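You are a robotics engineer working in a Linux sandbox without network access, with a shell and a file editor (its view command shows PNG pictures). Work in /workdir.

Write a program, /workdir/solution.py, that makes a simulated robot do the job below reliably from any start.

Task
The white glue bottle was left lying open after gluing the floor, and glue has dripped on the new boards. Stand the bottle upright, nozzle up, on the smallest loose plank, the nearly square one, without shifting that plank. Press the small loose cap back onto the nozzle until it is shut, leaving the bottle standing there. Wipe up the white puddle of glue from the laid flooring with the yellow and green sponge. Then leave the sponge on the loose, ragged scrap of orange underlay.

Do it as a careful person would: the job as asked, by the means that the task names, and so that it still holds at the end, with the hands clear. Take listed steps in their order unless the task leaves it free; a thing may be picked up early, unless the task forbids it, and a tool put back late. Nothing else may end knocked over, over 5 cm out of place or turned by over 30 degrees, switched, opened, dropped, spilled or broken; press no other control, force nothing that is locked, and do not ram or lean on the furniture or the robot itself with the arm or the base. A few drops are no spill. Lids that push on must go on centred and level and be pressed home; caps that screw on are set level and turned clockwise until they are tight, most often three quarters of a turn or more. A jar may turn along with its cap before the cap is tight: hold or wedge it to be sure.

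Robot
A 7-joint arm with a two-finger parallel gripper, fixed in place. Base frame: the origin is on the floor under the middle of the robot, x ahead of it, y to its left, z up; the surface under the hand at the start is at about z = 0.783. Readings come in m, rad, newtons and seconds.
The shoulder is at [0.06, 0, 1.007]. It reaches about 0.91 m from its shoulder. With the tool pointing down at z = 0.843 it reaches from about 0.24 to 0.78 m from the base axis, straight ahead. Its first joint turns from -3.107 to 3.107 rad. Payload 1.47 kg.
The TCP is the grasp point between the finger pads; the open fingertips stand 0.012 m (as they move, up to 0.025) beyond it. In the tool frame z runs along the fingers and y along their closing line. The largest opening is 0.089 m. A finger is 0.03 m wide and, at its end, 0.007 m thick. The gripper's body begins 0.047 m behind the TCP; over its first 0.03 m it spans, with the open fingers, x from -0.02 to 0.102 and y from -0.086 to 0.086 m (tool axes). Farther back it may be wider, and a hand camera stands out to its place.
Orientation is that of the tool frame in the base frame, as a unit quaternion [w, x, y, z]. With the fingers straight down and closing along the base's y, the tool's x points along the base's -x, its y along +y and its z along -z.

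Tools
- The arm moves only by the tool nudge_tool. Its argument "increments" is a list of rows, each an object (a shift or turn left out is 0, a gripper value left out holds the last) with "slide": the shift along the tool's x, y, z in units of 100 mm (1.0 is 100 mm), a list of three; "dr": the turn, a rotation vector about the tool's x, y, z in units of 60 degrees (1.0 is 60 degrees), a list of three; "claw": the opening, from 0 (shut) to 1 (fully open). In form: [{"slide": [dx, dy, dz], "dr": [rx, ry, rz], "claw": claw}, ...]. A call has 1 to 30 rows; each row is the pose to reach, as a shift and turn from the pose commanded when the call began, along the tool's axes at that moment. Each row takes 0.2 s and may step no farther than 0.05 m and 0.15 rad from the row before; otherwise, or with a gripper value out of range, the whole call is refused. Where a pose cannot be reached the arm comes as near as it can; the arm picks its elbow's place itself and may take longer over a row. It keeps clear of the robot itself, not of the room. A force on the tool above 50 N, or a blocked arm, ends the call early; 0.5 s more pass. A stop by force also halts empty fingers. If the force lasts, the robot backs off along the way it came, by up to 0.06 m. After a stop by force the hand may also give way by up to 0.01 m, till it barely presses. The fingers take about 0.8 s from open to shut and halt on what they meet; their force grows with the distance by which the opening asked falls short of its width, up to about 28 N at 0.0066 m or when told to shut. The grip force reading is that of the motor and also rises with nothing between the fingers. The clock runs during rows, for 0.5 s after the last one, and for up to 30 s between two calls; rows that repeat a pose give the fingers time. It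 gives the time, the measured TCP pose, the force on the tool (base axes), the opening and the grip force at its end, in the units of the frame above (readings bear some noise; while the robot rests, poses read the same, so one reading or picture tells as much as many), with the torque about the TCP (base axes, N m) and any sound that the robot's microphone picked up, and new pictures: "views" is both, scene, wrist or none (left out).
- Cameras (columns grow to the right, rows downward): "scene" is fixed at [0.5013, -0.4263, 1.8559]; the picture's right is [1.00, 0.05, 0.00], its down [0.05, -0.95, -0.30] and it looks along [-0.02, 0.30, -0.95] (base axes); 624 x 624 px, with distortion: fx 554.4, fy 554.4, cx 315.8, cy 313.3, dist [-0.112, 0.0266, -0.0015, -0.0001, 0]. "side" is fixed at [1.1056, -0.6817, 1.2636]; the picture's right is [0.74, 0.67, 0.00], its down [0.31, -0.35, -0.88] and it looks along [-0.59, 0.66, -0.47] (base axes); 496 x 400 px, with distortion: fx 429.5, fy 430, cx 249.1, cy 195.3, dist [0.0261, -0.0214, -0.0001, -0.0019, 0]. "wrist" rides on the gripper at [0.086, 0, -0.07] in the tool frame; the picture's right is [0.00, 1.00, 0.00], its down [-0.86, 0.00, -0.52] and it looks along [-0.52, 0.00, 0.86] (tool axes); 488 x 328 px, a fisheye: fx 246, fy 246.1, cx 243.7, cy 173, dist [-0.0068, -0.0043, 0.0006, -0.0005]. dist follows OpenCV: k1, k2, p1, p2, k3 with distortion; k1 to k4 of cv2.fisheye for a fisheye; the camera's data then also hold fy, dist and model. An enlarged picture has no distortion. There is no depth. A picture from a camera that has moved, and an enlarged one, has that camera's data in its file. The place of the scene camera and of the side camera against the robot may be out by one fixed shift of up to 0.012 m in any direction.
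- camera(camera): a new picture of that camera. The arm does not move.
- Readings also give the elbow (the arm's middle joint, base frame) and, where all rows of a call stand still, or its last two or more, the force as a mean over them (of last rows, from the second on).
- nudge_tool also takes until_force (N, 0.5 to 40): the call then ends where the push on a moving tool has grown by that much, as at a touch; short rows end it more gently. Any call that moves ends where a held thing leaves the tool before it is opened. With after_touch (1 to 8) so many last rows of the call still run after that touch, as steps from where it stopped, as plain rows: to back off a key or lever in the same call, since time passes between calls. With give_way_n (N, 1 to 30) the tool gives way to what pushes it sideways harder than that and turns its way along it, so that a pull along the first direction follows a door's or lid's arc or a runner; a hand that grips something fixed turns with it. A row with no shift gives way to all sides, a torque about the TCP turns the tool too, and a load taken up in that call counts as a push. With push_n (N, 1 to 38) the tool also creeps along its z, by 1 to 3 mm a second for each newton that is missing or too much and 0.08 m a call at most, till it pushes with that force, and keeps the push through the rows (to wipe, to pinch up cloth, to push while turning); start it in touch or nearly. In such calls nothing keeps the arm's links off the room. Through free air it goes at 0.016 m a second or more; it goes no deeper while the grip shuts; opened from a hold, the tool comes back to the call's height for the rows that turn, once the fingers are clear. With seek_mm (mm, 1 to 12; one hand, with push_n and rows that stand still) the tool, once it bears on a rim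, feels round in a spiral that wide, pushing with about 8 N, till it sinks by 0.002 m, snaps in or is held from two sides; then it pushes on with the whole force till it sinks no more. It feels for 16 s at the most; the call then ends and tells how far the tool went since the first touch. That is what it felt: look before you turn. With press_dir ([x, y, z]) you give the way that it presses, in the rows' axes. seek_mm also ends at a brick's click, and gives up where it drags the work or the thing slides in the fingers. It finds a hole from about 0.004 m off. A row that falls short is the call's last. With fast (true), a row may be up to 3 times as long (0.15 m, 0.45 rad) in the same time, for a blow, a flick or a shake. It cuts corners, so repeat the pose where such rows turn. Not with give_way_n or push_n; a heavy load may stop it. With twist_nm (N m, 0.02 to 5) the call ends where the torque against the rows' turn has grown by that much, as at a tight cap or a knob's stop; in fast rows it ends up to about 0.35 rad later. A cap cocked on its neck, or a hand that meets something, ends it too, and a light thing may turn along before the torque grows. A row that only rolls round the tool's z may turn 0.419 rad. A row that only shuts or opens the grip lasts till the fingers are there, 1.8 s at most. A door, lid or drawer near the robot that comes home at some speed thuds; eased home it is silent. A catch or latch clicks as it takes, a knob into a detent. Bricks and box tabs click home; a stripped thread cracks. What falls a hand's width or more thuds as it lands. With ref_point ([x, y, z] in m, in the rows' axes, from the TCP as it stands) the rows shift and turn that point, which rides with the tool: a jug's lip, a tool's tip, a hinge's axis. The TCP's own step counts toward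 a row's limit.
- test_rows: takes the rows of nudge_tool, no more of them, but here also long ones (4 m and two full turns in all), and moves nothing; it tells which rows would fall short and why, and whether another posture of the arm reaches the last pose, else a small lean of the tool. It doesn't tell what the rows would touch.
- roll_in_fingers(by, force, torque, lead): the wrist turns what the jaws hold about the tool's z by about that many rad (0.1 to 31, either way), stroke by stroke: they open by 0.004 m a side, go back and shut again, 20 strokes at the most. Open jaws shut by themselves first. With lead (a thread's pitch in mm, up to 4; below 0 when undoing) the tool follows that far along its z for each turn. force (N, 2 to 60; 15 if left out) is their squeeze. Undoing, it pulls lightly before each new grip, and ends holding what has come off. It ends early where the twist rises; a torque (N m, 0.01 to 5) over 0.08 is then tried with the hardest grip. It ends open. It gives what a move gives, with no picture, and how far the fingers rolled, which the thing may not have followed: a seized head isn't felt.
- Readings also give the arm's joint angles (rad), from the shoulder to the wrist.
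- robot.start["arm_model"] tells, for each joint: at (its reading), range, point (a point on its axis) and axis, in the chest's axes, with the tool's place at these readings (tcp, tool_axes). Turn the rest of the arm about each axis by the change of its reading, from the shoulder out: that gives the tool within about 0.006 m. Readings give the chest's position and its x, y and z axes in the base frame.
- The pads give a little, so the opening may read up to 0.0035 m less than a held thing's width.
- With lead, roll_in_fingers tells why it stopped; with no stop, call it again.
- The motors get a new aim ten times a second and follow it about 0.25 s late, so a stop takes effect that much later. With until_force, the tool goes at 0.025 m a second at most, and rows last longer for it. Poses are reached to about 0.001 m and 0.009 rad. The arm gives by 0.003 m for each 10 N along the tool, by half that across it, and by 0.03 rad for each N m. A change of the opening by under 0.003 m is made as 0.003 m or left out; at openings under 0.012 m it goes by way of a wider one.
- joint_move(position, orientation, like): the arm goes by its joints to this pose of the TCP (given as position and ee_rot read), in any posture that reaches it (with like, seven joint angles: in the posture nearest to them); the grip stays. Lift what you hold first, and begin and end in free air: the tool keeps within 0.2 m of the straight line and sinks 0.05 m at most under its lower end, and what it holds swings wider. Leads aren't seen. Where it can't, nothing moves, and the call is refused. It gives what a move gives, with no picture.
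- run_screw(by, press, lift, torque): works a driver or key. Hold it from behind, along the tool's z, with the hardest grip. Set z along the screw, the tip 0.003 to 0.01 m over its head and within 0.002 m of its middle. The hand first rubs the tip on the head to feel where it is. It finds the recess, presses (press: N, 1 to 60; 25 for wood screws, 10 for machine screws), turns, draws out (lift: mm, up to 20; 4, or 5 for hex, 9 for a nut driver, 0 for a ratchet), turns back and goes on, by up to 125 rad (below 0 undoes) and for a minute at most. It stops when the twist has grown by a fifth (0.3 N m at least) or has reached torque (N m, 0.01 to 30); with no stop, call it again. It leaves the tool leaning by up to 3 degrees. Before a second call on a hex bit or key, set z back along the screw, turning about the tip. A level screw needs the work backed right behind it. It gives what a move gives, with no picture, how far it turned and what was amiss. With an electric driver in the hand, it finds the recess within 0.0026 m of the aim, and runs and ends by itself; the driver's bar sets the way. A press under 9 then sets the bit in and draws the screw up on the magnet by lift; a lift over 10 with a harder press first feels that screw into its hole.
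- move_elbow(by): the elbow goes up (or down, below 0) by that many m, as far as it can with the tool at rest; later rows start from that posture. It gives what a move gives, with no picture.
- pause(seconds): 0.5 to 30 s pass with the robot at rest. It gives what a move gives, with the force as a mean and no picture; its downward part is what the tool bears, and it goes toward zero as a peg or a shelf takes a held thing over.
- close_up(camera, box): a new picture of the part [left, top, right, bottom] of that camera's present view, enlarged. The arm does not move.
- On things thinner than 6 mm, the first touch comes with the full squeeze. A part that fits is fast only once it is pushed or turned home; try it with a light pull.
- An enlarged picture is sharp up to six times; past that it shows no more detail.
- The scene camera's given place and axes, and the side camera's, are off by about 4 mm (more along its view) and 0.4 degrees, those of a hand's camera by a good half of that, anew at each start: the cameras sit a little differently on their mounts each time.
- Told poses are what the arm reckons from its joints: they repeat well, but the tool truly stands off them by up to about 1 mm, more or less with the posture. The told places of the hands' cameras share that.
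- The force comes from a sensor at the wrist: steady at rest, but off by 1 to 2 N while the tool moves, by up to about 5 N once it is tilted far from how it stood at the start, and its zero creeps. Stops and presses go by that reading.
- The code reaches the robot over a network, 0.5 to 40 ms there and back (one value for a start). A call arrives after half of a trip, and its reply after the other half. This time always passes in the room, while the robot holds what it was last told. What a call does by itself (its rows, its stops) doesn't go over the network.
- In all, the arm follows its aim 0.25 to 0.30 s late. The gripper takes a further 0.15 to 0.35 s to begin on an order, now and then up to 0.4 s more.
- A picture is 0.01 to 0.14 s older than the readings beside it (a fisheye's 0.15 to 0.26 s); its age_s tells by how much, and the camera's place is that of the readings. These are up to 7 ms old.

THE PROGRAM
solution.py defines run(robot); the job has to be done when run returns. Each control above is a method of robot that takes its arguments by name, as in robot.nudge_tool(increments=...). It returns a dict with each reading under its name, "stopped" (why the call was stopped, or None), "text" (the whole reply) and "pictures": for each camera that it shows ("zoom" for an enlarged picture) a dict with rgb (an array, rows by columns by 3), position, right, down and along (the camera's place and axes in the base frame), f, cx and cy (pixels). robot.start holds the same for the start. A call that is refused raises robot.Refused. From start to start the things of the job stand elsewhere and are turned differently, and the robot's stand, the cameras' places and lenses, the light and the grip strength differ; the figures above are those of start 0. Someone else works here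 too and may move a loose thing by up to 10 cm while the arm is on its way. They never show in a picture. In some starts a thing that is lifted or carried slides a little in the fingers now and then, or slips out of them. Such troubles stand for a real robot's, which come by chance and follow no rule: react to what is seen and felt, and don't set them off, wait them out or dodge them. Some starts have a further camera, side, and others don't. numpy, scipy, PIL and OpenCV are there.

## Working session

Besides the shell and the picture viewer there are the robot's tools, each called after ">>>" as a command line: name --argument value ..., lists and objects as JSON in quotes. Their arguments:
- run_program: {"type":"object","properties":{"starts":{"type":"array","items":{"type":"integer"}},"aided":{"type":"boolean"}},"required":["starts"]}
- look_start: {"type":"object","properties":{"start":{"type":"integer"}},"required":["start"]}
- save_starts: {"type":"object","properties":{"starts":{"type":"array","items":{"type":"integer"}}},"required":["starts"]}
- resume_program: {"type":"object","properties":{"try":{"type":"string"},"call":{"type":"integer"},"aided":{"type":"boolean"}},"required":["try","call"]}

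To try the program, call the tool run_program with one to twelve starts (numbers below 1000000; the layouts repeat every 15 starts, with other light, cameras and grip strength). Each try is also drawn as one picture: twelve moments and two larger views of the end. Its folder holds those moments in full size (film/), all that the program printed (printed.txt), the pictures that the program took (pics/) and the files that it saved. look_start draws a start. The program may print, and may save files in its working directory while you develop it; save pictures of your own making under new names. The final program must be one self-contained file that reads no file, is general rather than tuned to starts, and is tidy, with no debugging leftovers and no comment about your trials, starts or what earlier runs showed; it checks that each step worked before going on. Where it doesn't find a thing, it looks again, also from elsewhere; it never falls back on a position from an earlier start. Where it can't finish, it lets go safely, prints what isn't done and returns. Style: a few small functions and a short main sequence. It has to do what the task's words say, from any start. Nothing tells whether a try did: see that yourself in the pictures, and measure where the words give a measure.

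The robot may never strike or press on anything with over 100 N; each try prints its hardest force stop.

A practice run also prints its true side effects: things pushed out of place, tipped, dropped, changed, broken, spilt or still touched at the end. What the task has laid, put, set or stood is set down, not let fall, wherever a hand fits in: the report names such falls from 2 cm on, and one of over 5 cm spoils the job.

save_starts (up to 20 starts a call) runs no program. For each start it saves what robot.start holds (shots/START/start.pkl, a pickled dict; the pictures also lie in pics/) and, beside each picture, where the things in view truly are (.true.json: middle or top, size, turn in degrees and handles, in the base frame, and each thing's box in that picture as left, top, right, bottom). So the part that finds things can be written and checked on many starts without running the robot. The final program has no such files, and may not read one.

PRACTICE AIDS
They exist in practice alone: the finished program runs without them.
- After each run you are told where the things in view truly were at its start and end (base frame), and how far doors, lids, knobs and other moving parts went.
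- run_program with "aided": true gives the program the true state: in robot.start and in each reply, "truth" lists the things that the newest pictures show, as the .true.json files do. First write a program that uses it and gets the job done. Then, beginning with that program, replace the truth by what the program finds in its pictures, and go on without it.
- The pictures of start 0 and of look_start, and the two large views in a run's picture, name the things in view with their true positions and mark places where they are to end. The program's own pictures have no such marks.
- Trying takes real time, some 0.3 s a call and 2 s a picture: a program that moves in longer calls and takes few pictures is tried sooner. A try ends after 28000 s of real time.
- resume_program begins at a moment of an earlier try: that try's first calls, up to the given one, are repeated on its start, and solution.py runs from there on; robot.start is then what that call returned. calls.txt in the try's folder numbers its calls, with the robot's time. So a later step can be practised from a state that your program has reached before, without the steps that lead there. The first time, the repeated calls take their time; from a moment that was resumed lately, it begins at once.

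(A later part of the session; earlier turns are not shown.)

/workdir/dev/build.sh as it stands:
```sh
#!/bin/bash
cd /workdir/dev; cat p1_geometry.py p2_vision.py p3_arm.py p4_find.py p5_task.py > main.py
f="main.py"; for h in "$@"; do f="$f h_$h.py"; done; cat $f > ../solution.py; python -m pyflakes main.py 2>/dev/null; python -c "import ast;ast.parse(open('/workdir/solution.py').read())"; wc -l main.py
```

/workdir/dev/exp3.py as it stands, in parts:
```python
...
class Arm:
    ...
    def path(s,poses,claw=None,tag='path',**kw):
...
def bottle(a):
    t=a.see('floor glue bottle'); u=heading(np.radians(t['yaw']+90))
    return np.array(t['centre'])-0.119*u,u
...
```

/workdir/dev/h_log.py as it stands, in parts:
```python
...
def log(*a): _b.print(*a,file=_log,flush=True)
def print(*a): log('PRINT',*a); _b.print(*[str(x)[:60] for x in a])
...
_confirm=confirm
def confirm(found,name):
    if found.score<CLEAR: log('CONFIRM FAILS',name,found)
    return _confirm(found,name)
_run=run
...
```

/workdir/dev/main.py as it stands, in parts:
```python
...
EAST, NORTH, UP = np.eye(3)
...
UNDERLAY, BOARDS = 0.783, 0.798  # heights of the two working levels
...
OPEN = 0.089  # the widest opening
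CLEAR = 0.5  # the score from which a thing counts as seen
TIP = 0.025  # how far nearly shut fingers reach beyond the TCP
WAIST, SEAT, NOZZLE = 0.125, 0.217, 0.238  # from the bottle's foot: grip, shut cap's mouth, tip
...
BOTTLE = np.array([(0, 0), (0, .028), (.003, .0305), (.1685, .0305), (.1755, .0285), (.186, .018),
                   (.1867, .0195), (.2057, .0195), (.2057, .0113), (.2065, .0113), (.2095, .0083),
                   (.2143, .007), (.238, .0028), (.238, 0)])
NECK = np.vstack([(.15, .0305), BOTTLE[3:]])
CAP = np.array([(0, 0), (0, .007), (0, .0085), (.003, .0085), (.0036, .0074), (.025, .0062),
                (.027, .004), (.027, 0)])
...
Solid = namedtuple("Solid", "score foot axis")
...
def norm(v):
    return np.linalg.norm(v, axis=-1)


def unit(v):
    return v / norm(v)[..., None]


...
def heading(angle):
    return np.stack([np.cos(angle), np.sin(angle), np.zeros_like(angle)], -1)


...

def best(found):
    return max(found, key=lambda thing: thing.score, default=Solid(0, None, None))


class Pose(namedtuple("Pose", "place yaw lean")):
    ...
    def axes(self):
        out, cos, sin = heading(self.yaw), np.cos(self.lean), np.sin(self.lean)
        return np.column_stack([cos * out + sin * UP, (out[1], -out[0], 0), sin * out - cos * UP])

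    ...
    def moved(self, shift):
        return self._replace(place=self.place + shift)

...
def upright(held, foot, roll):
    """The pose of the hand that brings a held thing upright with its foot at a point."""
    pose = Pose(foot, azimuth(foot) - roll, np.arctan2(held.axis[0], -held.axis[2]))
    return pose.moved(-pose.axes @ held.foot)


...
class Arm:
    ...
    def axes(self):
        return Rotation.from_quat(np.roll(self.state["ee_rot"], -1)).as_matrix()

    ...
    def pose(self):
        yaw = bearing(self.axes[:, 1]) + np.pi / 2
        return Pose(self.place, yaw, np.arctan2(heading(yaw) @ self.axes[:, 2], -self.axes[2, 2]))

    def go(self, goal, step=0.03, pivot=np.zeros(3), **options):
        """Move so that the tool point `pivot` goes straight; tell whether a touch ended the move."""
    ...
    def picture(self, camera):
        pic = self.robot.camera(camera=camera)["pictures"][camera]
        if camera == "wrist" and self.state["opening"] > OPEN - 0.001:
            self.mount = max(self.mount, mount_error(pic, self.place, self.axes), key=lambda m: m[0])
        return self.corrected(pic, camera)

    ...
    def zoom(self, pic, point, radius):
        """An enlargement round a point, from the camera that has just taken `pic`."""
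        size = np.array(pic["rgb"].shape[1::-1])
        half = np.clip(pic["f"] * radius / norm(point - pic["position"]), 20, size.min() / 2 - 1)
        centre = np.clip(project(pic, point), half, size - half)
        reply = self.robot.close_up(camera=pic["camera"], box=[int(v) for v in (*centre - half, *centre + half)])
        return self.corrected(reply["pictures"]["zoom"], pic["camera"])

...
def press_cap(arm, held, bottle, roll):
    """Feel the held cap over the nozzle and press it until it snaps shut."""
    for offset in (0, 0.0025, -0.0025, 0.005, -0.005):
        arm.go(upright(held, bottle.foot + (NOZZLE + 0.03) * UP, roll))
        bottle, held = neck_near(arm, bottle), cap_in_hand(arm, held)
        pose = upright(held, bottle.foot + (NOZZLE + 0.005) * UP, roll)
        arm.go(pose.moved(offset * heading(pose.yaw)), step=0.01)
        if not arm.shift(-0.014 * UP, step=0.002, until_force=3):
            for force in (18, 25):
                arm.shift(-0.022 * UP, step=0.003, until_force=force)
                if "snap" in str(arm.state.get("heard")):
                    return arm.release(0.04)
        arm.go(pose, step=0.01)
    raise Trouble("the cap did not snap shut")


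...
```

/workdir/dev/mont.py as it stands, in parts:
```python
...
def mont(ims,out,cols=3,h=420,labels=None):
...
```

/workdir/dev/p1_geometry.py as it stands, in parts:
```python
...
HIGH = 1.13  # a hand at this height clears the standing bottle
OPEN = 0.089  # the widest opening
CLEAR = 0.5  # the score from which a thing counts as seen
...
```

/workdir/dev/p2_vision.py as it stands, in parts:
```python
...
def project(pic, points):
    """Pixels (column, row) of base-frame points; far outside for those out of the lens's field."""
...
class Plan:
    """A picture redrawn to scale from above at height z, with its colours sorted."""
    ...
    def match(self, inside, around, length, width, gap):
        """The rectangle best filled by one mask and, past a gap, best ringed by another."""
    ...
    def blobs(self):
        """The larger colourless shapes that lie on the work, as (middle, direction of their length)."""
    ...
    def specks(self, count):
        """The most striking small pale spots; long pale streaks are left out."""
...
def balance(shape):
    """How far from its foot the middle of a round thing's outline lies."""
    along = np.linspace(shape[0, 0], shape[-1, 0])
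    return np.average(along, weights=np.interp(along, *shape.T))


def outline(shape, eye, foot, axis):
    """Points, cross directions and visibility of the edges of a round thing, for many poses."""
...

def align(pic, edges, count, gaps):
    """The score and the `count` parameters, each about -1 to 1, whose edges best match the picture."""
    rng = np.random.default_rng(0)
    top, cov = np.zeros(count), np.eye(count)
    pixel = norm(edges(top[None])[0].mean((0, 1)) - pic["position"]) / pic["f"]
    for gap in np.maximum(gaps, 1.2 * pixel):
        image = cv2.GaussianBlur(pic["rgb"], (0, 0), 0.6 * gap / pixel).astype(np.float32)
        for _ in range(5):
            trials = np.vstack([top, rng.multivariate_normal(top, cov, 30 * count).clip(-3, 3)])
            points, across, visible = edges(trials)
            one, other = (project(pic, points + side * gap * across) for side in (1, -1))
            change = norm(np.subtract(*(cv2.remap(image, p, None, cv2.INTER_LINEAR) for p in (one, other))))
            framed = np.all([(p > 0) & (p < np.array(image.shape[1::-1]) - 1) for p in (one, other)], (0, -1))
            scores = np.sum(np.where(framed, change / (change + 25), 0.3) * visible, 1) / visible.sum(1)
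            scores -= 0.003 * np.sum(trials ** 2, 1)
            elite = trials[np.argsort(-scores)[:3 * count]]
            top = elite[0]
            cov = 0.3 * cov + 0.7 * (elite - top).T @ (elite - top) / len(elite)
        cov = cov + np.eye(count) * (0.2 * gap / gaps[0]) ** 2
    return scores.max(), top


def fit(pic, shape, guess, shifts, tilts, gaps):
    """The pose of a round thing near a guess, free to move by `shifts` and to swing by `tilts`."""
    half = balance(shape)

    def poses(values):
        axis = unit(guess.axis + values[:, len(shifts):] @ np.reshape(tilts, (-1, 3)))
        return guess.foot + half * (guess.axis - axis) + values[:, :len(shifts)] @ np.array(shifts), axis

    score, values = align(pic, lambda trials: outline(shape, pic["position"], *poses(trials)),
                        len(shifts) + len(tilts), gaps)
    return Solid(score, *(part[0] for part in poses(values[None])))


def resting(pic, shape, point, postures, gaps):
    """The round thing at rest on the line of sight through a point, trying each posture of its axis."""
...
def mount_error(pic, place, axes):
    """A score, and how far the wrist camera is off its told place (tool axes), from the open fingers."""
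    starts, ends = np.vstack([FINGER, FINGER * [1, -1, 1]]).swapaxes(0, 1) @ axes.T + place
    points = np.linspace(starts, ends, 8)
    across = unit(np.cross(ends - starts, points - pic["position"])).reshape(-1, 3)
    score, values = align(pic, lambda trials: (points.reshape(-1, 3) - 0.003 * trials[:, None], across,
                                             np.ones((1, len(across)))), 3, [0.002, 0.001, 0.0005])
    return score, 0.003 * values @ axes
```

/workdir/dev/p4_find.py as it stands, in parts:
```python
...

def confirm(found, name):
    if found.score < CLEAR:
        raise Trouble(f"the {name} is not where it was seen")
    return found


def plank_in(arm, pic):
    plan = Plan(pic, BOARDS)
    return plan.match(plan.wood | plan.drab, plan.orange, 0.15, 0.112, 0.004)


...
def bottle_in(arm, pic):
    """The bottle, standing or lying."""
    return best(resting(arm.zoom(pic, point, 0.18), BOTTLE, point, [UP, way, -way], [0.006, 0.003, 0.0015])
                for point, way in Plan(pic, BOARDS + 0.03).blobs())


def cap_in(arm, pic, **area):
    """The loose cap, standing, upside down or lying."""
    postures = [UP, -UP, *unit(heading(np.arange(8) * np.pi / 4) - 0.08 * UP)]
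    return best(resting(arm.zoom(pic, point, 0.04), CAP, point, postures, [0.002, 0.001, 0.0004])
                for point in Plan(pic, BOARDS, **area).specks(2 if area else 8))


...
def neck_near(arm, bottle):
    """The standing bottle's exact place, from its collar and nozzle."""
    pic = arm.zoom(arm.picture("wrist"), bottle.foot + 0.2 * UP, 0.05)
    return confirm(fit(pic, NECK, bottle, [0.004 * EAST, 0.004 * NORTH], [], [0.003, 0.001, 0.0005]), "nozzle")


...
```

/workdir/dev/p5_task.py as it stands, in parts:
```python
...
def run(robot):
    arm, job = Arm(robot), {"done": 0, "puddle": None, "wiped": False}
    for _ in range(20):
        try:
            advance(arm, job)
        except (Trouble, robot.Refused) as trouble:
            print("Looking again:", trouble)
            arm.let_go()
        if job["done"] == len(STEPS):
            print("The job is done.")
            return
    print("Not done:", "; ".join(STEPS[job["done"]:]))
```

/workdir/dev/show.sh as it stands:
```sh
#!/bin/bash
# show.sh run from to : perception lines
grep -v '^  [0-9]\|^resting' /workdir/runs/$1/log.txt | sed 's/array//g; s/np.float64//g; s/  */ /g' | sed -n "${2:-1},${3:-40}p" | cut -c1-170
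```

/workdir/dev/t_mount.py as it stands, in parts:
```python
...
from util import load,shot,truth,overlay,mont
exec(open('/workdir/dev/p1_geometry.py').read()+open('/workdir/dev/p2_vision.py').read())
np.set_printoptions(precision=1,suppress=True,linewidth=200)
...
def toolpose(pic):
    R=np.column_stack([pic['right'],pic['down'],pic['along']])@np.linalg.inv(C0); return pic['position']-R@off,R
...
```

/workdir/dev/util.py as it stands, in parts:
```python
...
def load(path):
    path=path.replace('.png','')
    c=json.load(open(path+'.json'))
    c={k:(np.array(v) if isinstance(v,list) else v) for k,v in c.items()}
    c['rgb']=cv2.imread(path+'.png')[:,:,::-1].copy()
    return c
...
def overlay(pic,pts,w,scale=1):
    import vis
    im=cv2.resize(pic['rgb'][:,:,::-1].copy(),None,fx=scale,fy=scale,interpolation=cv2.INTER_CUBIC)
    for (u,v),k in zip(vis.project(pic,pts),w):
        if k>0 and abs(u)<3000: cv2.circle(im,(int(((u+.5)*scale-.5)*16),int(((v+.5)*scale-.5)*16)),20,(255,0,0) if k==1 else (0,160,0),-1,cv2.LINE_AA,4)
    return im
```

```bash
cd /workdir; python - <<'E'
import re
def sub(f,a,b):
    s=open(f).read(); assert s.count(a)==1,(f,a,s.count(a)); open(f,'w').write(s.replace(a,b))
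sub('dev/p1_geometry.py','''def best(found):
    return max(found, key=lambda thing: thing.score, default=Solid(0, None, None))
''','''def best(found, enough=1):
    """The thing with the highest score, or the first that scores enough."""
    top = Solid(0, None, None)
    for thing in found:
        if thing.score > enough:
            return thing
        top = max(top, thing, key=lambda one: one.score)
    return top
''')
sub('dev/p1_geometry.py','''CLEAR = 0.5  # the score from which a thing counts as seen
''','''CLEAR, SURE = 0.5, 0.58  # the scores from which a thing counts as seen, and as beyond doubt
''')
sub('dev/p1_geometry.py','''NECK = np.vstack([(.15, .0305), BOTTLE[3:]])
''','''NECK = np.vstack([(.15, .0305), BOTTLE[3:-3], (.2095, 0)])
''')
s=open('dev/p2_vision.py').read()
a=s.index('def align('); b=s.index('def fit(')
s=s[:a]+'''def contrast(pic, image, points, step):
    """The change of colour from one side of each point to the other; NaN outside the picture."""
    one, other = (cv2.remap(image, project(pic, points + side * step), None, cv2.INTER_LINEAR,
                            borderValue=(np.nan,) * 3) for side in (1, -1))
    return norm(one - other)


def align(pic, edges, count, gaps):
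    """A score, and the `count` parameters, each about -1 to 1, whose edges best match the picture."""
    rng = np.random.default_rng(0)
    top, cov = np.zeros(count), np.eye(count)
    pixel = norm(edges(top[None])[0].mean((0, 1)) - pic["position"]) / pic["f"]
    for gap in np.maximum(gaps, 1.2 * pixel):
        image = cv2.GaussianBlur(pic["rgb"], (0, 0), 0.6 * gap / pixel).astype(np.float32)
        for _ in range(5):
            trials = np.vstack([top, rng.multivariate_normal(top, cov, 30 * count).clip(-3, 3)])
            points, across, visible = edges(trials)
            change = contrast(pic, image, points, gap * across)
            merits = np.average(np.nan_to_num(change / (change + 25), nan=0.3), 1, visible)
            elite = trials[np.argsort(0.003 * np.sum(trials ** 2, 1) - merits)[:3 * count]]
            top = elite[0]
            cov = 0.3 * cov + 0.7 * (elite - top).T @ (elite - top) / len(elite)
        cov = cov + np.eye(count) * (0.2 * gap / gaps[0]) ** 2
    points, across, visible = edges(top[None])
    along = unit(np.cross(across, points - pic["position"]))
    edge, grain = (contrast(pic, image, points, gap * way) ** 2 for way in (across, along))
    return np.average(np.nan_to_num(edge / (edge + 16 * grain + 100), nan=0.3), weights=visible), top


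'''+s[b:]
s=s.replace("    score, values = align(pic, lambda trials: outline(shape, pic[\"position\"], *poses(trials)),\n                        len","    score, values = align(pic, lambda trials: outline(shape, pic[\"position\"], *poses(trials)),\n                          len")
a=s.index('    score, values = align(pic, lambda trials: (points.reshape'); b=s.index('    return score, 0.003 * values @ axes')
s=s[:a]+'''
    def edges(trials):
        return points.reshape(-1, 3) - 0.003 * trials[:, None], across, np.ones((len(trials), len(across)))

    score, values = align(pic, edges, 3, [0.002, 0.001, 0.0005])
'''+s[b:]
open('dev/p2_vision.py','w').write(s)
sub('dev/p4_find.py','''    """The bottle, standing or lying."""
    return best(resting(arm.zoom(pic, point, 0.18), BOTTLE, point, [UP, way, -way], [0.006, 0.003, 0.0015])
                for point, way in Plan(pic, BOARDS + 0.03).blobs())
''','''    """The bottle, standing or lying: tried at the best long pale shape, on the plank, and at other shapes."""
    plan = Plan(pic, BOARDS + 0.03)
    lying = plan.match(plan.pale, ~plan.pale & plan.seen, 0.2, 0.05, 0.01)
    leads = [(plank_in(arm, pic).middle + balance(BOTTLE) * UP, EAST), *plan.blobs()]
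    leads.insert(0 if lying.score > 0.8 else len(leads), (lying.middle, heading(lying.yaw)))
    return best((resting(arm.zoom(pic, point, 0.18), BOTTLE, point, [UP, way, -way], [0.006, 0.003, 0.0015])
                 for point, way in leads), SURE)
''')
sub('dev/p4_find.py','''    return best(resting(arm.zoom(pic, point, 0.04), CAP, point, postures, [0.002, 0.001, 0.0004])
                for point in Plan(pic, BOARDS, **area).specks(2 if area else 8))
''','''    return best((resting(arm.zoom(pic, point, 0.04), CAP, point, postures, [0.002, 0.001, 0.0004])
                 for point in Plan(pic, BOARDS, **area).specks(2 if area else 10)), SURE)
''')
sub('dev/p4_find.py','from its collar and nozzle.','from its shoulder and collar.')
sub('dev/p5_task.py','''        arm.go(upright(held, bottle.foot + (NOZZLE + 0.03) * UP, roll))
''','''        pose = upright(held, bottle.foot + (NOZZLE + 0.03) * UP, roll)
        arm.go(pose.moved(-0.03 * pose.axes[:, 0] * [1, 1, 0]).moved(-0.03 * pose.axes[:, 2] * [1, 1, 0]))
''')
E
dev/build.sh log; cat > dev/t_score2.py <<'E'
import sys,time,glob; sys.path.insert(0,'/workdir/dev')
from util import load,shot,truth,overlay,mont
exec(open('/workdir/dev/main.py').read())
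exec(open('/workdir/dev/t_mount.py').read().split('np.set_printoptions')[1].split('\n',1)[1].split('if __name__')[0])
np.set_printoptions(precision=2,suppress=True,linewidth=200)
def Z(d,n): return load(glob.glob(f'/workdir/runs/{d}/pics/{n:03d}_*.png')[0])
d='013_start9'
for n in [0,17,23,42,68,108]:
    w=Z(d,n); m=mount_error(w,*toolpose(w)); print(n,m[0],m[1]*1000)
b=Solid(0,np.array([.3785,.3887,BOARDS]),UP); ims=[]
for n in [109,149,693,764]:
    z=Z(d,n); r=fit(z,NECK,b,[0.004 * EAST, 0.004 * NORTH], [], [0.003, 0.001, 0.0005]); print('neck',n,r.foot*1000,r.score)
    p,_,v=outline(NECK,z['position'],r.foot[None],r.axis[None]); ims.append(overlay(z,p[0],v[0]))
w=Z(d,143); P,R=toolpose(w); z=Z(d,144); z['position']=z['position']+R@m[1]
cap=Solid(0,P+R@np.array([0,0,.0355]),UP); across=R[:,1]
r=fit(z, CAP, cap, [0.003 * UP, 0.0005 * across],[0.04 * np.cross(across, cap.axis), 0.01 * across], [0.001, 0.0005, 0.0003])
print(r.score,(r.foot-P)@R*1000,r.axis@R)
for q in (cap,r):
    p,_,v=outline(CAP,z['position'],q.foot[None],q.axis[None]); ims.append(overlay(z,p[0],v[0]))
mont(ims,'/workdir/pics/m.png',3,420)
E
python dev/t_score2.py
```

```text
858 main.py
0 0.1551471942329954 [-1.95 -3.04 -0.97]
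17 0.8482081324327737 [-1.3  -0.57 -1.5 ]
23 0.8038302556378767 [-1.39 -0.55 -1.43]
42 0.8767094898503274 [-1.39 -0.59 -1.41]
68 0.8141552404267713 [-1.35 -0.59 -1.4 ]
108 0.7476922122295946 [-1.45 -0.64 -1.42]
neck 109 [380.5  390.67 798.  ] 0.53159285
neck 149 [377.49 400.7  798.  ] 0.22455837
neck 693 [378.61 392.26 798.  ] 0.491724
neck 764 [380.64 390.78 798.  ] 0.50779414
0.5666702 [ 0.01  0.16 37.17] [-0. -0. -1.]
```

View /workdir/pics/m.png

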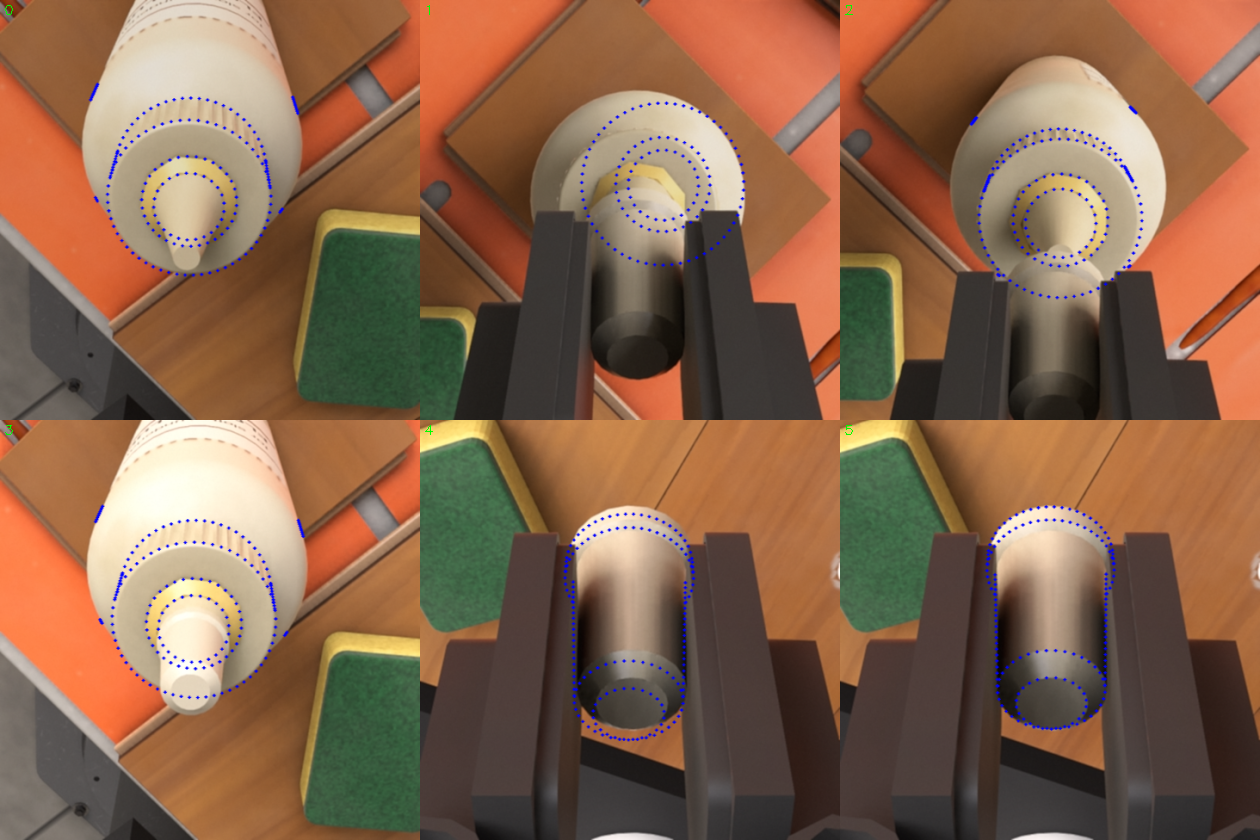

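```bash
cd /workdir; cat > dev/sub.py <<'E'
def sub(f,a,b):
    f='/workdir/dev/'+{1:'p1_geometry.py',2:'p2_vision.py',3:'p3_arm.py',4:'p4_find.py',5:'p5_task.py'}.get(f,f)
    s=open(f).read(); assert s.count(a)==1,(f,a,s.count(a)); open(f,'w').write(s.replace(a,b))
def redef(f,name,new):
    """replace a top-level def (or method if new is indented)"""
    import re
    f='/workdir/dev/'+{1:'p1_geometry.py',2:'p2_vision.py',3:'p3_arm.py',4:'p4_find.py',5:'p5_task.py'}[f]
    s=open(f).read(); ind=re.match(r' *',new).group(0) if new else ''
    m=re.search(r'^'+ind+r'def '+name+r'\(.*?\n(?=\n+'+(r' {0,4}' if ind else '')+r'\S|\n*\Z)',s,re.S|re.M)
    assert m,name
    open(f,'w').write(s[:m.start()]+new+s[m.end():])
E
cd dev; python - <<'E'
from sub import *
sub(4,'''def confirm(found, name):
    if found.score < CLEAR:''','''def confirm(found, name, least=CLEAR):
    if found.score < least:''')
sub(4,'''    return confirm(fit(pic, NECK, bottle, [0.004 * EAST, 0.004 * NORTH], [], [0.003, 0.001, 0.0005]), "nozzle")
''','''    bottle = fit(pic, NECK, bottle, [0.004 * EAST, 0.004 * NORTH], [], [0.003, 0.001, 0.0005])
    return confirm(bottle, "nozzle", 0.36)
''')
sub(5,'for _ in range(20):','for _ in range(ROUNDS):')
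sub(1,'OPEN = 0.089','ROUNDS = 20  # steps and second tries allowed for the whole job\nOPEN = 0.089')
sub('h_log.py','''def confirm(found,name):
    if found.score<CLEAR: log('CONFIRM FAILS',name,found)
    return _confirm(found,name)''','''ROUNDS=9
def confirm(found,name,least=CLEAR):
    if found.score<least: log('CONFIRM FAILS',name,found)
    return _confirm(found,name,least)''')
E
./build.sh log
```

```text
860 main.py
```

>>> run_program --starts '[100,101,102,103,104,105,106,107]' --aided true

```text
start 100: the program ran to its end; ended at 405 s after 272 calls; force stops 0; side effects: none; picture: runs/014_start100/film.png
truly, at the start (base frame, m): floor glue bottle middle [0.7, 0.128, 0.813], turned -73.0 degrees; short plank middle [0.328, 0.087, 0.79], turned 0.0 degrees; sponge middle [0.251, -0.057, 0.814]; underlay scrap middle [0.621, -0.417, 0.799], turned 175.0 degrees; full plank middle [0.655, 0.342, 0.82], turned -82.0 degrees; full plank middle [0.651, 0.333, 0.805], turned -83.0 degrees; full plank middle [0.647, 0.324, 0.79], turned -84.0 degrees; nozzle cap middle [0.53, -0.05, 0.796], turned -90.0 degrees
truly, at the end (base frame, m): floor glue bottle middle [0.329, 0.09, 0.917], turned -158.0 degrees; short plank middle [0.328, 0.087, 0.79], turned 0.0 degrees; sponge middle [0.637, -0.416, 0.817]; underlay scrap middle [0.621, -0.416, 0.799], turned 175.0 degrees; nozzle cap middle [0.329, 0.09, 1.028], turned -64.0 degrees
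Looking again: something is in the way of the fingers
The job is done.
real 510s

start 101: the program ran to its end; ended at 497 s after 328 calls; force stops 0; side effects: none; picture: runs/014_start101/film.png
truly, at the start (base frame, m): floor glue bottle middle [0.7, 0.078, 0.813], turned -73.0 degrees; short plank middle [0.328, 0.037, 0.79], turned 0.0 degrees; sponge middle [0.337, -0.115, 0.814]; underlay scrap middle [0.571, -0.579, 0.799], turned -101.0 degrees; full plank middle [0.655, 0.292, 0.82], turned -82.0 degrees; full plank middle [0.651, 0.283, 0.805], turned -83.0 degrees; full plank middle [0.647, 0.274, 0.79], turned -83.0 degrees; nozzle cap middle [0.53, -0.1, 0.796], turned -90.0 degrees
truly, at the end (base frame, m): floor glue bottle middle [0.334, 0.039, 0.917], turned 23.0 degrees; short plank middle [0.328, 0.038, 0.79], turned 0.0 degrees; sponge middle [0.577, -0.57, 0.817]; underlay scrap middle [0.569, -0.578, 0.799], turned -101.0 degrees; nozzle cap middle [0.334, 0.039, 1.028], turned -69.0 degrees
Looking again: something is in the way of the fingers
Looking again: the scrap does not lie still
The job is done.
real 578s

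start 102: the program ran to its end; ended at 793 s after 490 calls; force stops 0; side effects: underlay scrap was pushed out of place; picture: runs/014_start102/film.png
truly, at the start (base frame, m): floor glue bottle middle [0.75, 0.078, 0.813], turned -73.0 degrees; short plank middle [0.378, 0.037, 0.79], turned 0.0 degrees; sponge middle [0.335, -0.092, 0.814]; underlay scrap middle [0.607, -0.456, 0.799], turned -6.0 degrees; nozzle cap middle [0.58, -0.1, 0.796], turned -90.0 degrees
truly, at the end (base frame, m): floor glue bottle middle [0.38, 0.04, 0.917], turned 21.0 degrees; short plank middle [0.378, 0.037, 0.79], turned 0.0 degrees; sponge middle [0.342, -0.096, 0.814]; underlay scrap middle [0.645, -0.525, 0.799], turned 8.0 degrees; nozzle cap middle [0.38, 0.04, 1.028], turned -54.0 degrees
Looking again: something is in the way of the fingers
Looking again: the scrap does not lie still
Looking again: the scrap does not lie still
Looking again: the scrap does not lie still
Looking again: the scrap does not lie still
Looking again: the scrap does not lie still
Not done: leaving the sponge on the scrap
real 873s

start 103: the program ran to its end; ended at 398 s after 257 calls; force stops 0; side effects: none; picture: runs/014_start103/film.png
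truly, at the start (base frame, m): floor glue bottle middle [0.75, 0.078, 0.813], turned -73.0 degrees; short plank middle [0.378, 0.037, 0.79], turned 0.0 degrees; sponge middle [0.38, -0.146, 0.814]; underlay scrap middle [0.663, -0.438, 0.799], turned 173.0 degrees; nozzle cap middle [0.58, -0.1, 0.796], turned -90.0 degrees
truly, at the end (base frame, m): floor glue bottle middle [0.379, 0.049, 0.917], turned 21.0 degrees; short plank middle [0.378, 0.037, 0.79], turned 0.0 degrees; sponge middle [0.683, -0.443, 0.817]; underlay scrap middle [0.662, -0.437, 0.799], turned 173.0 degrees; nozzle cap middle [0.379, 0.049, 1.028], turned -61.0 degrees
Looking again: something is in the way of the fingers
The job is done.
real 487s

start 104: the program ran to its end; ended at 356 s after 266 calls; force stops 0; side effects: sponge was laid on the spill, not wiped over it; picture: runs/014_start104/film.png
truly, at the start (base frame, m): floor glue bottle middle [0.8, 0.078, 0.813], turned -73.0 degrees; short plank middle [0.428, 0.037, 0.79], turned 0.0 degrees; sponge middle [0.342, -0.304, 0.814]; underlay scrap middle [0.667, -0.448, 0.799], turned 9.0 degrees
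truly, at the end (base frame, m): floor glue bottle middle [0.43, 0.044, 0.917], turned 20.0 degrees; short plank middle [0.428, 0.037, 0.79], turned 0.0 degrees; sponge middle [0.342, -0.304, 0.814]; underlay scrap middle [0.667, -0.448, 0.799], turned 9.0 degrees; nozzle cap middle [0.43, 0.044, 1.028], turned -72.0 degrees
Looking again: the bottle is not where it was seen
Looking again: the bottle is not where it was seen
Looking again: the hand cannot get there
Looking again: the hand cannot get there
Looking again: the hand cannot get there
Looking again: something is in the way of the fingers
Not done: wiping up the glue; leaving the sponge on the scrap
real 351s

start 105: the program ran to its end; ended at 399 s after 257 calls; force stops 0; side effects: none; picture: runs/014_start105/film.png
truly, at the start (base frame, m): floor glue bottle middle [0.7, 0.178, 0.813], turned -73.0 degrees; short plank middle [0.328, 0.137, 0.79], turned 0.0 degrees; sponge middle [0.258, -0.026, 0.814]; underlay scrap middle [0.645, -0.337, 0.799], turned -2.0 degrees; nozzle cap middle [0.53, 0.0, 0.796], turned -90.0 degrees
truly, at the end (base frame, m): floor glue bottle middle [0.33, 0.138, 0.917], turned -149.0 degrees; short plank middle [0.328, 0.137, 0.79], turned 0.0 degrees; sponge middle [0.632, -0.338, 0.817]; underlay scrap middle [0.645, -0.338, 0.799], turned -2.0 degrees; nozzle cap middle [0.33, 0.138, 1.028], turned -63.0 degrees
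Looking again: something is in the way of the fingers
The job is done.
real 481s

start 106: the program ran to its end; ended at 564 s after 422 calls; force stops 0; side effects: sponge was laid on the spill, not wiped over it; picture: runs/014_start106/film.png
truly, at the start (base frame, m): floor glue bottle middle [0.75, 0.178, 0.813], turned -73.0 degrees; short plank middle [0.378, 0.137, 0.79], turned 0.0 degrees; sponge middle [0.383, -0.022, 0.814]; underlay scrap middle [0.606, -0.461, 0.799], turned 61.0 degrees; nozzle cap middle [0.58, 0.0, 0.796], turned -90.0 degrees
truly, at the end (base frame, m): floor glue bottle middle [0.383, 0.137, 0.917], turned -152.0 degrees; short plank middle [0.378, 0.138, 0.79], turned 0.0 degrees; sponge middle [0.383, -0.022, 0.814]; underlay scrap middle [0.606, -0.461, 0.799], turned 61.0 degrees; nozzle cap middle [0.383, 0.137, 1.028], turned -67.0 degrees
Looking again: the sponge does not lie still
Looking again: the sponge does not lie still
Looking again: the sponge does not lie still
Looking again: the sponge does not lie still
Looking again: the sponge does not lie still
Looking again: the sponge does not lie still
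Not done: wiping up the glue; leaving the sponge on the scrap
real 513s

start 107: the program ran to its end; ended at 794 s after 491 calls; force stops 0; side effects: none; picture: runs/014_start107/film.png
truly, at the start (base frame, m): floor glue bottle middle [0.75, 0.128, 0.813], turned -73.0 degrees; short plank middle [0.378, 0.087, 0.79], turned 0.0 degrees; sponge middle [0.403, -0.135, 0.814]; underlay scrap middle [0.706, -0.488, 0.799], turned -46.0 degrees; nozzle cap middle [0.58, -0.05, 0.796], turned -90.0 degrees
truly, at the end (base frame, m): floor glue bottle middle [0.382, 0.088, 0.917], turned -161.0 degrees; short plank middle [0.378, 0.087, 0.79], turned 0.0 degrees; sponge middle [0.411, -0.138, 0.814]; underlay scrap middle [0.706, -0.488, 0.799], turned -46.0 degrees; nozzle cap middle [0.382, 0.088, 1.028], turned -68.0 degrees
Looking again: something is in the way of the fingers
Looking again: the scrap does not lie still
Looking again: the scrap does not lie still
Looking again: the scrap does not lie still
Looking again: the scrap does not lie still
Looking again: the scrap does not lie still
Not done: leaving the sponge on the scrap
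real 858s
```

```bash
cd /workdir; dev/show.sh 014_start100 1 60; grep -B8 -A3 'in the way' runs/014_start100/log.txt | cut -c1-200
```

```text
puddle_in [6s] (1.0, ([ 0.3705, -0.279 , 0.798 ]), (-1.3653876516840868)) 
plank_in [11s] (0.96, ([0.3305, 0.085 , 0.798 ]), (0.0)) err [ 2.5 -2. 8. ] tilt 0
plank_in [19s] (0.96, ([0.3305, 0.085 , 0.798 ]), (0.0)) err [ 2.5 -2. 8. ] tilt 0
bottle_in [21s] (0.65, ([0.5865, 0.0918, 0.8135]), ([0.9565, 0.2919, 0. ])) err [ 0.3 -1.5 0.5] tilt 90
bottle_near [25s] (0.57, ([0.5872, 0.094 , 0.8121]), ([ 0.9545, 0.2981, -0.0005])) err [ 0.8 1.5 -1. ] tilt 90
cap_in [39s] (0.73, ([ 0.5288, -0.0511, 0.783 ]), ([0., 0., 1.])) err [-1.2 -1.1 0.5] tilt 0
free_spot [40s] (0.03, ([0.47 , 0.136 , 0.8135]), ([ 0.9228, -0.3852, 0. ])) 
bottle_near [44s] (0.68, ([0.5856, 0.0922, 0.8131]), ([0.9565, 0.2917, 0.003 ])) err [-0.5 -1.1 0.4] tilt 90
plank_in [56s] (0.96, ([0.3305, 0.085 , 0.798 ]), (0.0)) err [ 2.5 -2. 8. ] tilt 0
plank_in [60s] (0.96, ([0.3305, 0.085 , 0.798 ]), (0.0)) err [ 2.5 -2. 8. ] tilt 0
bottle_in [62s] (0.6, ([0.4714, 0.1353, 0.8135]), ([ 0.9214, -0.3885, 0. ])) err [ 0. -0.9 0.5] tilt 90
bottle_near [65s] (0.59, ([0.4753, 0.1381, 0.814 ]), ([ 0.9229, -0.3851, 0.0029])) err [4.1 2.3 1.4] tilt 90
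plank_in [69s] (0.96, ([0.329 , 0.0895, 0.798 ]), (0.0)) err [1. 2.5 8. ] tilt 0
bottle_near [75s] (0.68, ([0.4734, 0.1364, 0.8126]), ([ 0.9218, -0.3875, 0.0134])) err [2.1 0.3 1.2] tilt 90
plank_in [93s] (0.83, ([0.3302, 0.0856, 0.798 ]), (0.0)) err [ 2.2 -1.4 8. ] tilt 0
plank_in [103s] (0.83, ([0.3295, 0.086 , 0.798 ]), (0.0)) err [ 1.5 -1. 8. ] tilt 0
bottle_in [106s] (0.62, ([0.3256, 0.0954, 0.783 ]), ([0., 0., 1.])) err [ -3.4 5.4 -15. ] tilt 0
neck_near [110s] (0.58, ([0.3279, 0.0893, 0.798 ]), ([0., 0., 1.])) err [-1.1 -0.7 0. ] tilt 0
cap_on [112s] (0.2, ([0.3294, 0.0899, 1.0105]), ([0., 0., 1.])) err [-200.6 139.9 228. ] tilt 0
cap_in [138s] (0.59, ([ 0.5307, -0.0509, 0.783 ]), ([0., 0., 1.])) err [ 0.7 -0.9 0.5] tilt 0
cap_in [145s] (0.69, ([ 0.5293, -0.0508, 0.783 ]), ([0., 0., 1.])) err [-0.7 -0.8 0.5] tilt 0
cap_in_hand [152s] (0.54, ([-0.0004, 0.0003, 0.035 ]), ([ 0.0007, 0.0071, -1. ])) err [-0.6 -0.3 1. ] tilt 0
neck_near [157s] (0.55, ([0.3273, 0.0895, 0.798 ]), ([0., 0., 1.])) err [-1.7 -0.5 0. ] tilt 0
cap_in_hand [158s] (0.6, ([-0.0004, -0.0001, 0.0353]), ([ 0.0011, 0.0127, -0.9999])) err [-0.4 -0.9 0.1] tilt 1
plank_in [168s] (0.83, ([0.3302, 0.0856, 0.798 ]), (0.0)) err [ 2.2 -1.4 8. ] tilt 0
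plank_in [175s] (0.83, ([0.3295, 0.086 , 0.798 ]), (0.0)) err [ 1.5 -1. 8. ] tilt 0
bottle_in [191s] (0.55, ([0.3295, 0.089 , 0.798 ]), ([0., 0., 1.])) err [ 0.5 -1. 0. ] tilt 0
neck_near [195s] (0.54, ([0.3279, 0.0895, 0.798 ]), ([0., 0., 1.])) err [-1.1 -0.5 0. ] tilt 0
cap_on [196s] (0.58, ([0.3276, 0.0893, 1.015 ]), ([0., 0., 1.])) err [-1.4 -0.7 0.5] tilt 0
sponge_in [204s] (0.95, ([ 0.2515, -0.058 , 0.828 ]), (1.0471975511965976)) err [ 0.5 -1. 14. ] tilt None
scrap_in [208s] (0.94, ([ 0.6337, -0.4164, 0.798 ]), (-0.8352802595853261)) err [12.7 0.6 -1. ] tilt 0
scrap_in [215s] (0.91, ([ 0.6425, -0.422 , 0.798 ]), (-0.8290313946973066)) err [21.5 -5. -1. ] tilt 0
sponge_in [227s] (0.94, ([ 0.2523, -0.0572, 0.828 ]), (1.0471975511965976)) err [ 1.3 -0.2 14. ] tilt None
PRINT Looking again: something is in the way of the fingers
plank_in [240s] (0.83, ([0.3302, 0.0856, 0.798 ]), (0.0)) err [ 2.2 -1.4 8. ] tilt 0
plank_in [246s] (0.83, ([0.3302, 0.0856, 0.798 ]), (0.0)) err [ 2.2 -1.4 8. ] tilt 0
bottle_in [259s] (0.56, ([0.3293, 0.0891, 0.798 ]), ([0., 0., 1.])) err [ 0.3 -0.9 0. ] tilt 0
neck_near [263s] (0.55, ([0.3289, 0.0879, 0.798 ]), ([0., 0., 1.])) err [-0.1 -2.1 0. ] tilt 0
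cap_on [265s] (0.57, ([0.3279, 0.0892, 1.0156]), ([0., 0., 1.])) err [-1.1 -0.8 1.1] tilt 0
sponge_in [269s] (0.96, ([ 0.2517, -0.0587, 0.828 ]), (1.0471975511965976)) err [ 0.7 -1.7 14. ] tilt None
scrap_in [272s] (0.93, ([ 0.6339, -0.416 , 0.798 ]), (-0.8399657342282203)) err [12.9 1. -1. ] tilt 0
scrap_in [278s] (0.92, ([ 0.6367, -0.4164, 0.798 ]), (-0.8352802595853261)) err [15.7 0.6 -1. ] tilt 0
sponge_in [286s] (0.95, ([ 0.2525, -0.0575, 0.828 ]), (1.0471975511965976)) err [ 1.5 -0.5 14. ] tilt None
glue_left [312s] 3323 
glue_left [472s] 0 
plank_in [489s] (0.83, ([0.3295, 0.086 , 0.798 ]), (0.0)) err [ 1.5 -1. 8. ] tilt 0
plank_in [493s] (0.83, ([0.3295, 0.086 , 0.798 ]), (0.0)) err [ 1.5 -1. 8. ] tilt 0
bottle_in [500s] (0.55, ([0.3293, 0.0892, 0.798 ]), ([0., 0., 1.])) err [ 0.3 -0.8 0. ] tilt 0
neck_near [503s] (0.55, ([0.3279, 0.0893, 0.798 ]), ([0., 0., 1.])) err [-1.1 -0.7 0. ] tilt 0
cap_on [504s] (0.59, ([0.3276, 0.0892, 1.0148]), ([0., 0., 1.])) err [-1.4 -0.8 0.3] tilt 0
sponge_in [508s] (0.96, ([ 0.6355, -0.416 , 0.828 ]), (-0.8726646259971648)) err [-1.5 0. 11. ] tilt None
scrap_in [510s] (0.84, ([ 0.6343, -0.4144, 0.798 ]), (-0.8122129975519209)) err [13.3 1.6 -1. ] tilt 0
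PRINT The job is done.
  148 nudge 192.3 [0.5208, -0.3336, 1.1305] q [-0.6, -0.1, -0.0, 1.8, -0.0, 0.9, 0.0] F [-0.2, 0.5, -0.1] 0.0396 0.0   
  149 nudge 194.3 [0.5214, -0.3332, 1.1297] q [-0.6, 0.4, -0.0, 1.0, 0.0, 1.7, -0.0] F [0.0, 0.2, -0.1] 0.0396 0.0   
  150 joint 196.5 [0.251, -0.0581, 1.1293] q [-0.3, -0.9, -0.0, 2.3, -0.0, 1.8, -1.3] F [-0.1, -0.4, -0.5] 0.0396 0.0   
  151 nudge 197.2 [0.2521, -0.0573, 1.1305] q [-0.3, -0.9, -0.0, 2.3, -0.0, 1.8, -1.3] F [-0.1, 0.1, -0.2] 0.0396 0.0   
  152 nudge 199.0 [0.252, -0.059, 0.9542] q [-0.3, -1.0, -0.0, 2.8, -0.0, 1.4, -1.3] F [0.0, 0.3, 0.2] 0.0396 0.0   
sponge_in [227s] (0.94, array([ 0.2523, -0.0572,  0.828 ]), np.float64(1.0471975511965976)) err [ 1.3 -0.2 14. ] tilt None
  154 nudge 202.4 [0.2515, -0.0564, 0.8841] q [-0.3, -1.0, -0.0, 3.0, -0.0, 1.1, -1.3] F [0.0, 0.2, -0.1] 0.0396 0.0   
  155 nudge 204.7 [0.2526, -0.0575, 0.8526] q [-0.3, -0.9, -0.0, 3.1, -0.0, 1.0, -1.3] F [-0.2, 0.2, 2.6] 0.0396 0.5 {'until_force': 5} stopped in row 2: the force on the tool changed by 
PRINT Looking again: something is in the way of the fingers
  156 nudge 206.0 [0.2519, -0.0569, 0.8509] q [-0.3, -0.9, -0.0, 3.1, -0.0, 1.0, -1.3] F [-0.1, 0.1, -0.2] 0.0888 0.0   
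  157 nudge 207.4 [0.2524, -0.0573, 0.9515] q [-0.2, -1.0, -0.0, 2.8, -0.0, 1.3, -1.3] F [0.1, 0.0, 0.0] 0.0888 0.0   
  158 nudge 209.2 [0.253, -0.0574, 1.1298] q [-0.2, -0.9, -0.0, 2.3, -0.0, 1.8, -1.3] F [-0.1, 0.4, -0.5] 0.0888 0.0   
```

```bash
cd /workdir; cat > dev/stat.py <<'E'
import sys,glob,re,numpy as np,collections
D=collections.defaultdict(list)
for f in sorted(glob.glob(f'/workdir/runs/{sys.argv[1]}*/log.txt')):
    for l in open(f):
        m=re.match(r'(\w+) \[\d+s\] \(([\d.]+),',l)
        if m:
            e=re.search(r'err \[(.*?)\]',l); e=np.array(e.group(1).split(),float) if e else None
            D[m.group(1)].append((float(m.group(2)),e))
for k,v in D.items():
    s=np.array([x[0] for x in v]); 
    if k=='resting' or v[0][1] is None: print(k,len(v),np.histogram(s,np.arange(.3,1.01,.05))[0]); continue
    v=[x for x in v if x[1] is not None]; s=np.array([x[0] for x in v])
    e=np.array([x[1] for x in v]); ok=np.linalg.norm(e[:,:2],axis=1)<40
    print(k,len(v),'true',np.percentile(s[ok],[0,10,50,100]).round(2) if ok.any() else '','err mean',e[ok].mean(0).round(1),'max',abs(e[ok]).max(0) if ok.any() else '','false',np.sort(s[~ok])[-4:])
E
python dev/stat.py 014; dev/show.sh 014_start102 1 200 | grep 'scrap\|PRINT\|glue\|sponge' | head -24 | cut -c1-120
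```

```text
puddle_in 8 [0 0 0 0 0 0 0 0 0 0 0 0 0 0]
plank_in 137 true [0.77 0.79 0.84 0.97] err mean [-2.8  0.9  8. ] max [12.6  8.   8. ] false []
resting 173 [ 7  3  1 16  5 13 21 38 16  0  0  0  0  0]
bottle_in 66 true [0.48 0.55 0.64 0.72] err mean [-5.1  1.9  0.1] max [14.1  9.7 15.5] false []
bottle_near 34 true [0.5  0.56 0.6  0.68] err mean [0.5 1.  3.4] max [ 9.1 10.   9.7] false []
cap_in 27 true [0.58 0.65 0.71 0.74] err mean [-1.6 -0.5  0.5] max [12.4  7.4  0.5] false [0.6  0.61 0.61]
free_spot 8 [0 0 0 0 0 0 0 0 0 0 0 0 0 0]
neck_near 51 true [0.5  0.51 0.55 0.63] err mean [-0.9 -0.6  0. ] max [2.4 2.1 0. ] false []
cap_on 43 true [0.56 0.57 0.6  0.67] err mean [-0.9 -0.6  0.3] max [2.1 2.1 1.3] false [0.2  0.2  0.21 0.23]
cap_in_hand 16 true [0.48 0.5  0.56 0.62] err mean [-1.  -0.4  0. ] max [2.4 2.4 1.2] false []
sponge_in 66 true [0.92 0.93 0.95 0.97] err mean [-1.3 -0.9 13.8] max [16.7  7.5 14. ] false []
scrap_in 93 true [0.76 0.9  0.92 0.95] err mean [-8.7 -2.1 -1. ] max [30.5 16.3  1. ] false []
sponge_in [177s] (0.93, ([ 0.3314, -0.094 , 0.828 ]), (-1.4086912608862627)) err [-3.6 -2. 14. ] tilt None
scrap_in [180s] (0.95, ([ 0.5945, -0.4605, 0.798 ]), (-0.8436087070132711)) err [-12.5 -4.5 -1. ] tilt 0
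scrap_in [187s] (0.92, ([ 0.5965, -0.4565, 0.798 ]), (-0.8436087070132711)) err [-10.5 -0.5 -1. ] tilt 0
sponge_in [195s] (0.92, ([ 0.3356, -0.0925, 0.828 ]), (-1.4499901073895265)) err [ 0.6 -0.5 14. ] tilt None
PRINT Looking again: something is in the way of the fingers
sponge_in [231s] (0.93, ([ 0.3314, -0.094 , 0.828 ]), (-1.4086912608862627)) err [-3.6 -2. 14. ] tilt None
scrap_in [237s] (0.95, ([ 0.5946, -0.4608, 0.798 ]), (-0.8391248691915112)) err [-12.4 -4.8 -1. ] tilt 0
scrap_in [243s] (0.92, ([ 0.5963, -0.4573, 0.798 ]), (-0.8436087070132711)) err [-10.7 -1.3 -1. ] tilt 0
sponge_in [255s] (0.92, ([ 0.3361, -0.0927, 0.828 ]), (-1.4428128886104894)) err [ 1.1 -0.7 14. ] tilt None
glue_left [277s] 3335 
glue_left [456s] 76 
glue_left [496s] 0 
scrap_in [506s] (0.95, ([ 0.6323, -0.5322, 0.798 ]), (-0.5818093192141215)) err [-12.7 -7.2 -1. ] tilt 0
scrap_in [518s] (0.95, ([ 0.6325, -0.5325, 0.798 ]), (-0.5871053221933792)) err [-12.5 -7.5 -1. ] tilt 0
scrap_in [528s] (0.95, ([ 0.6325, -0.5325, 0.798 ]), (-0.5871053221933792)) err [-12.5 -7.5 -1. ] tilt 0
PRINT Looking again: the scrap does not lie still
sponge_in [561s] (0.94, ([ 0.3331, -0.0944, 0.828 ]), (-1.4156133368400723)) err [-3.9 -1.4 14. ] tilt None
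scrap_in [563s] (0.95, ([ 0.6325, -0.5325, 0.798 ]), (-0.5871053221933792)) err [-12.5 -7.5 -1. ] tilt 0
scrap_in [567s] (0.91, ([ 0.6335, -0.53 , 0.798 ]), (-0.6108652381980152)) err [-11.5 -5. -1. ] tilt 0
sponge_in [572s] (0.93, ([ 0.3377, -0.0932, 0.828 ]), (-1.4573872277884485)) err [ 0.7 -0.2 14. ] tilt None
scrap_in [586s] (0.95, ([ 0.6328, -0.5322, 0.798 ]), (-0.5818093192141215)) err [-12.2 -7.2 -1. ] tilt 0
scrap_in [597s] (0.95, ([ 0.6325, -0.5325, 0.798 ]), (-0.5871053221933792)) err [-12.5 -7.5 -1. ] tilt 0
scrap_in [608s] (0.95, ([ 0.632 , -0.5319, 0.798 ]), (-0.5791600159004621)) err [-13. -6.9 -1. ] tilt 0
PRINT Looking again: the scrap does not lie still
```

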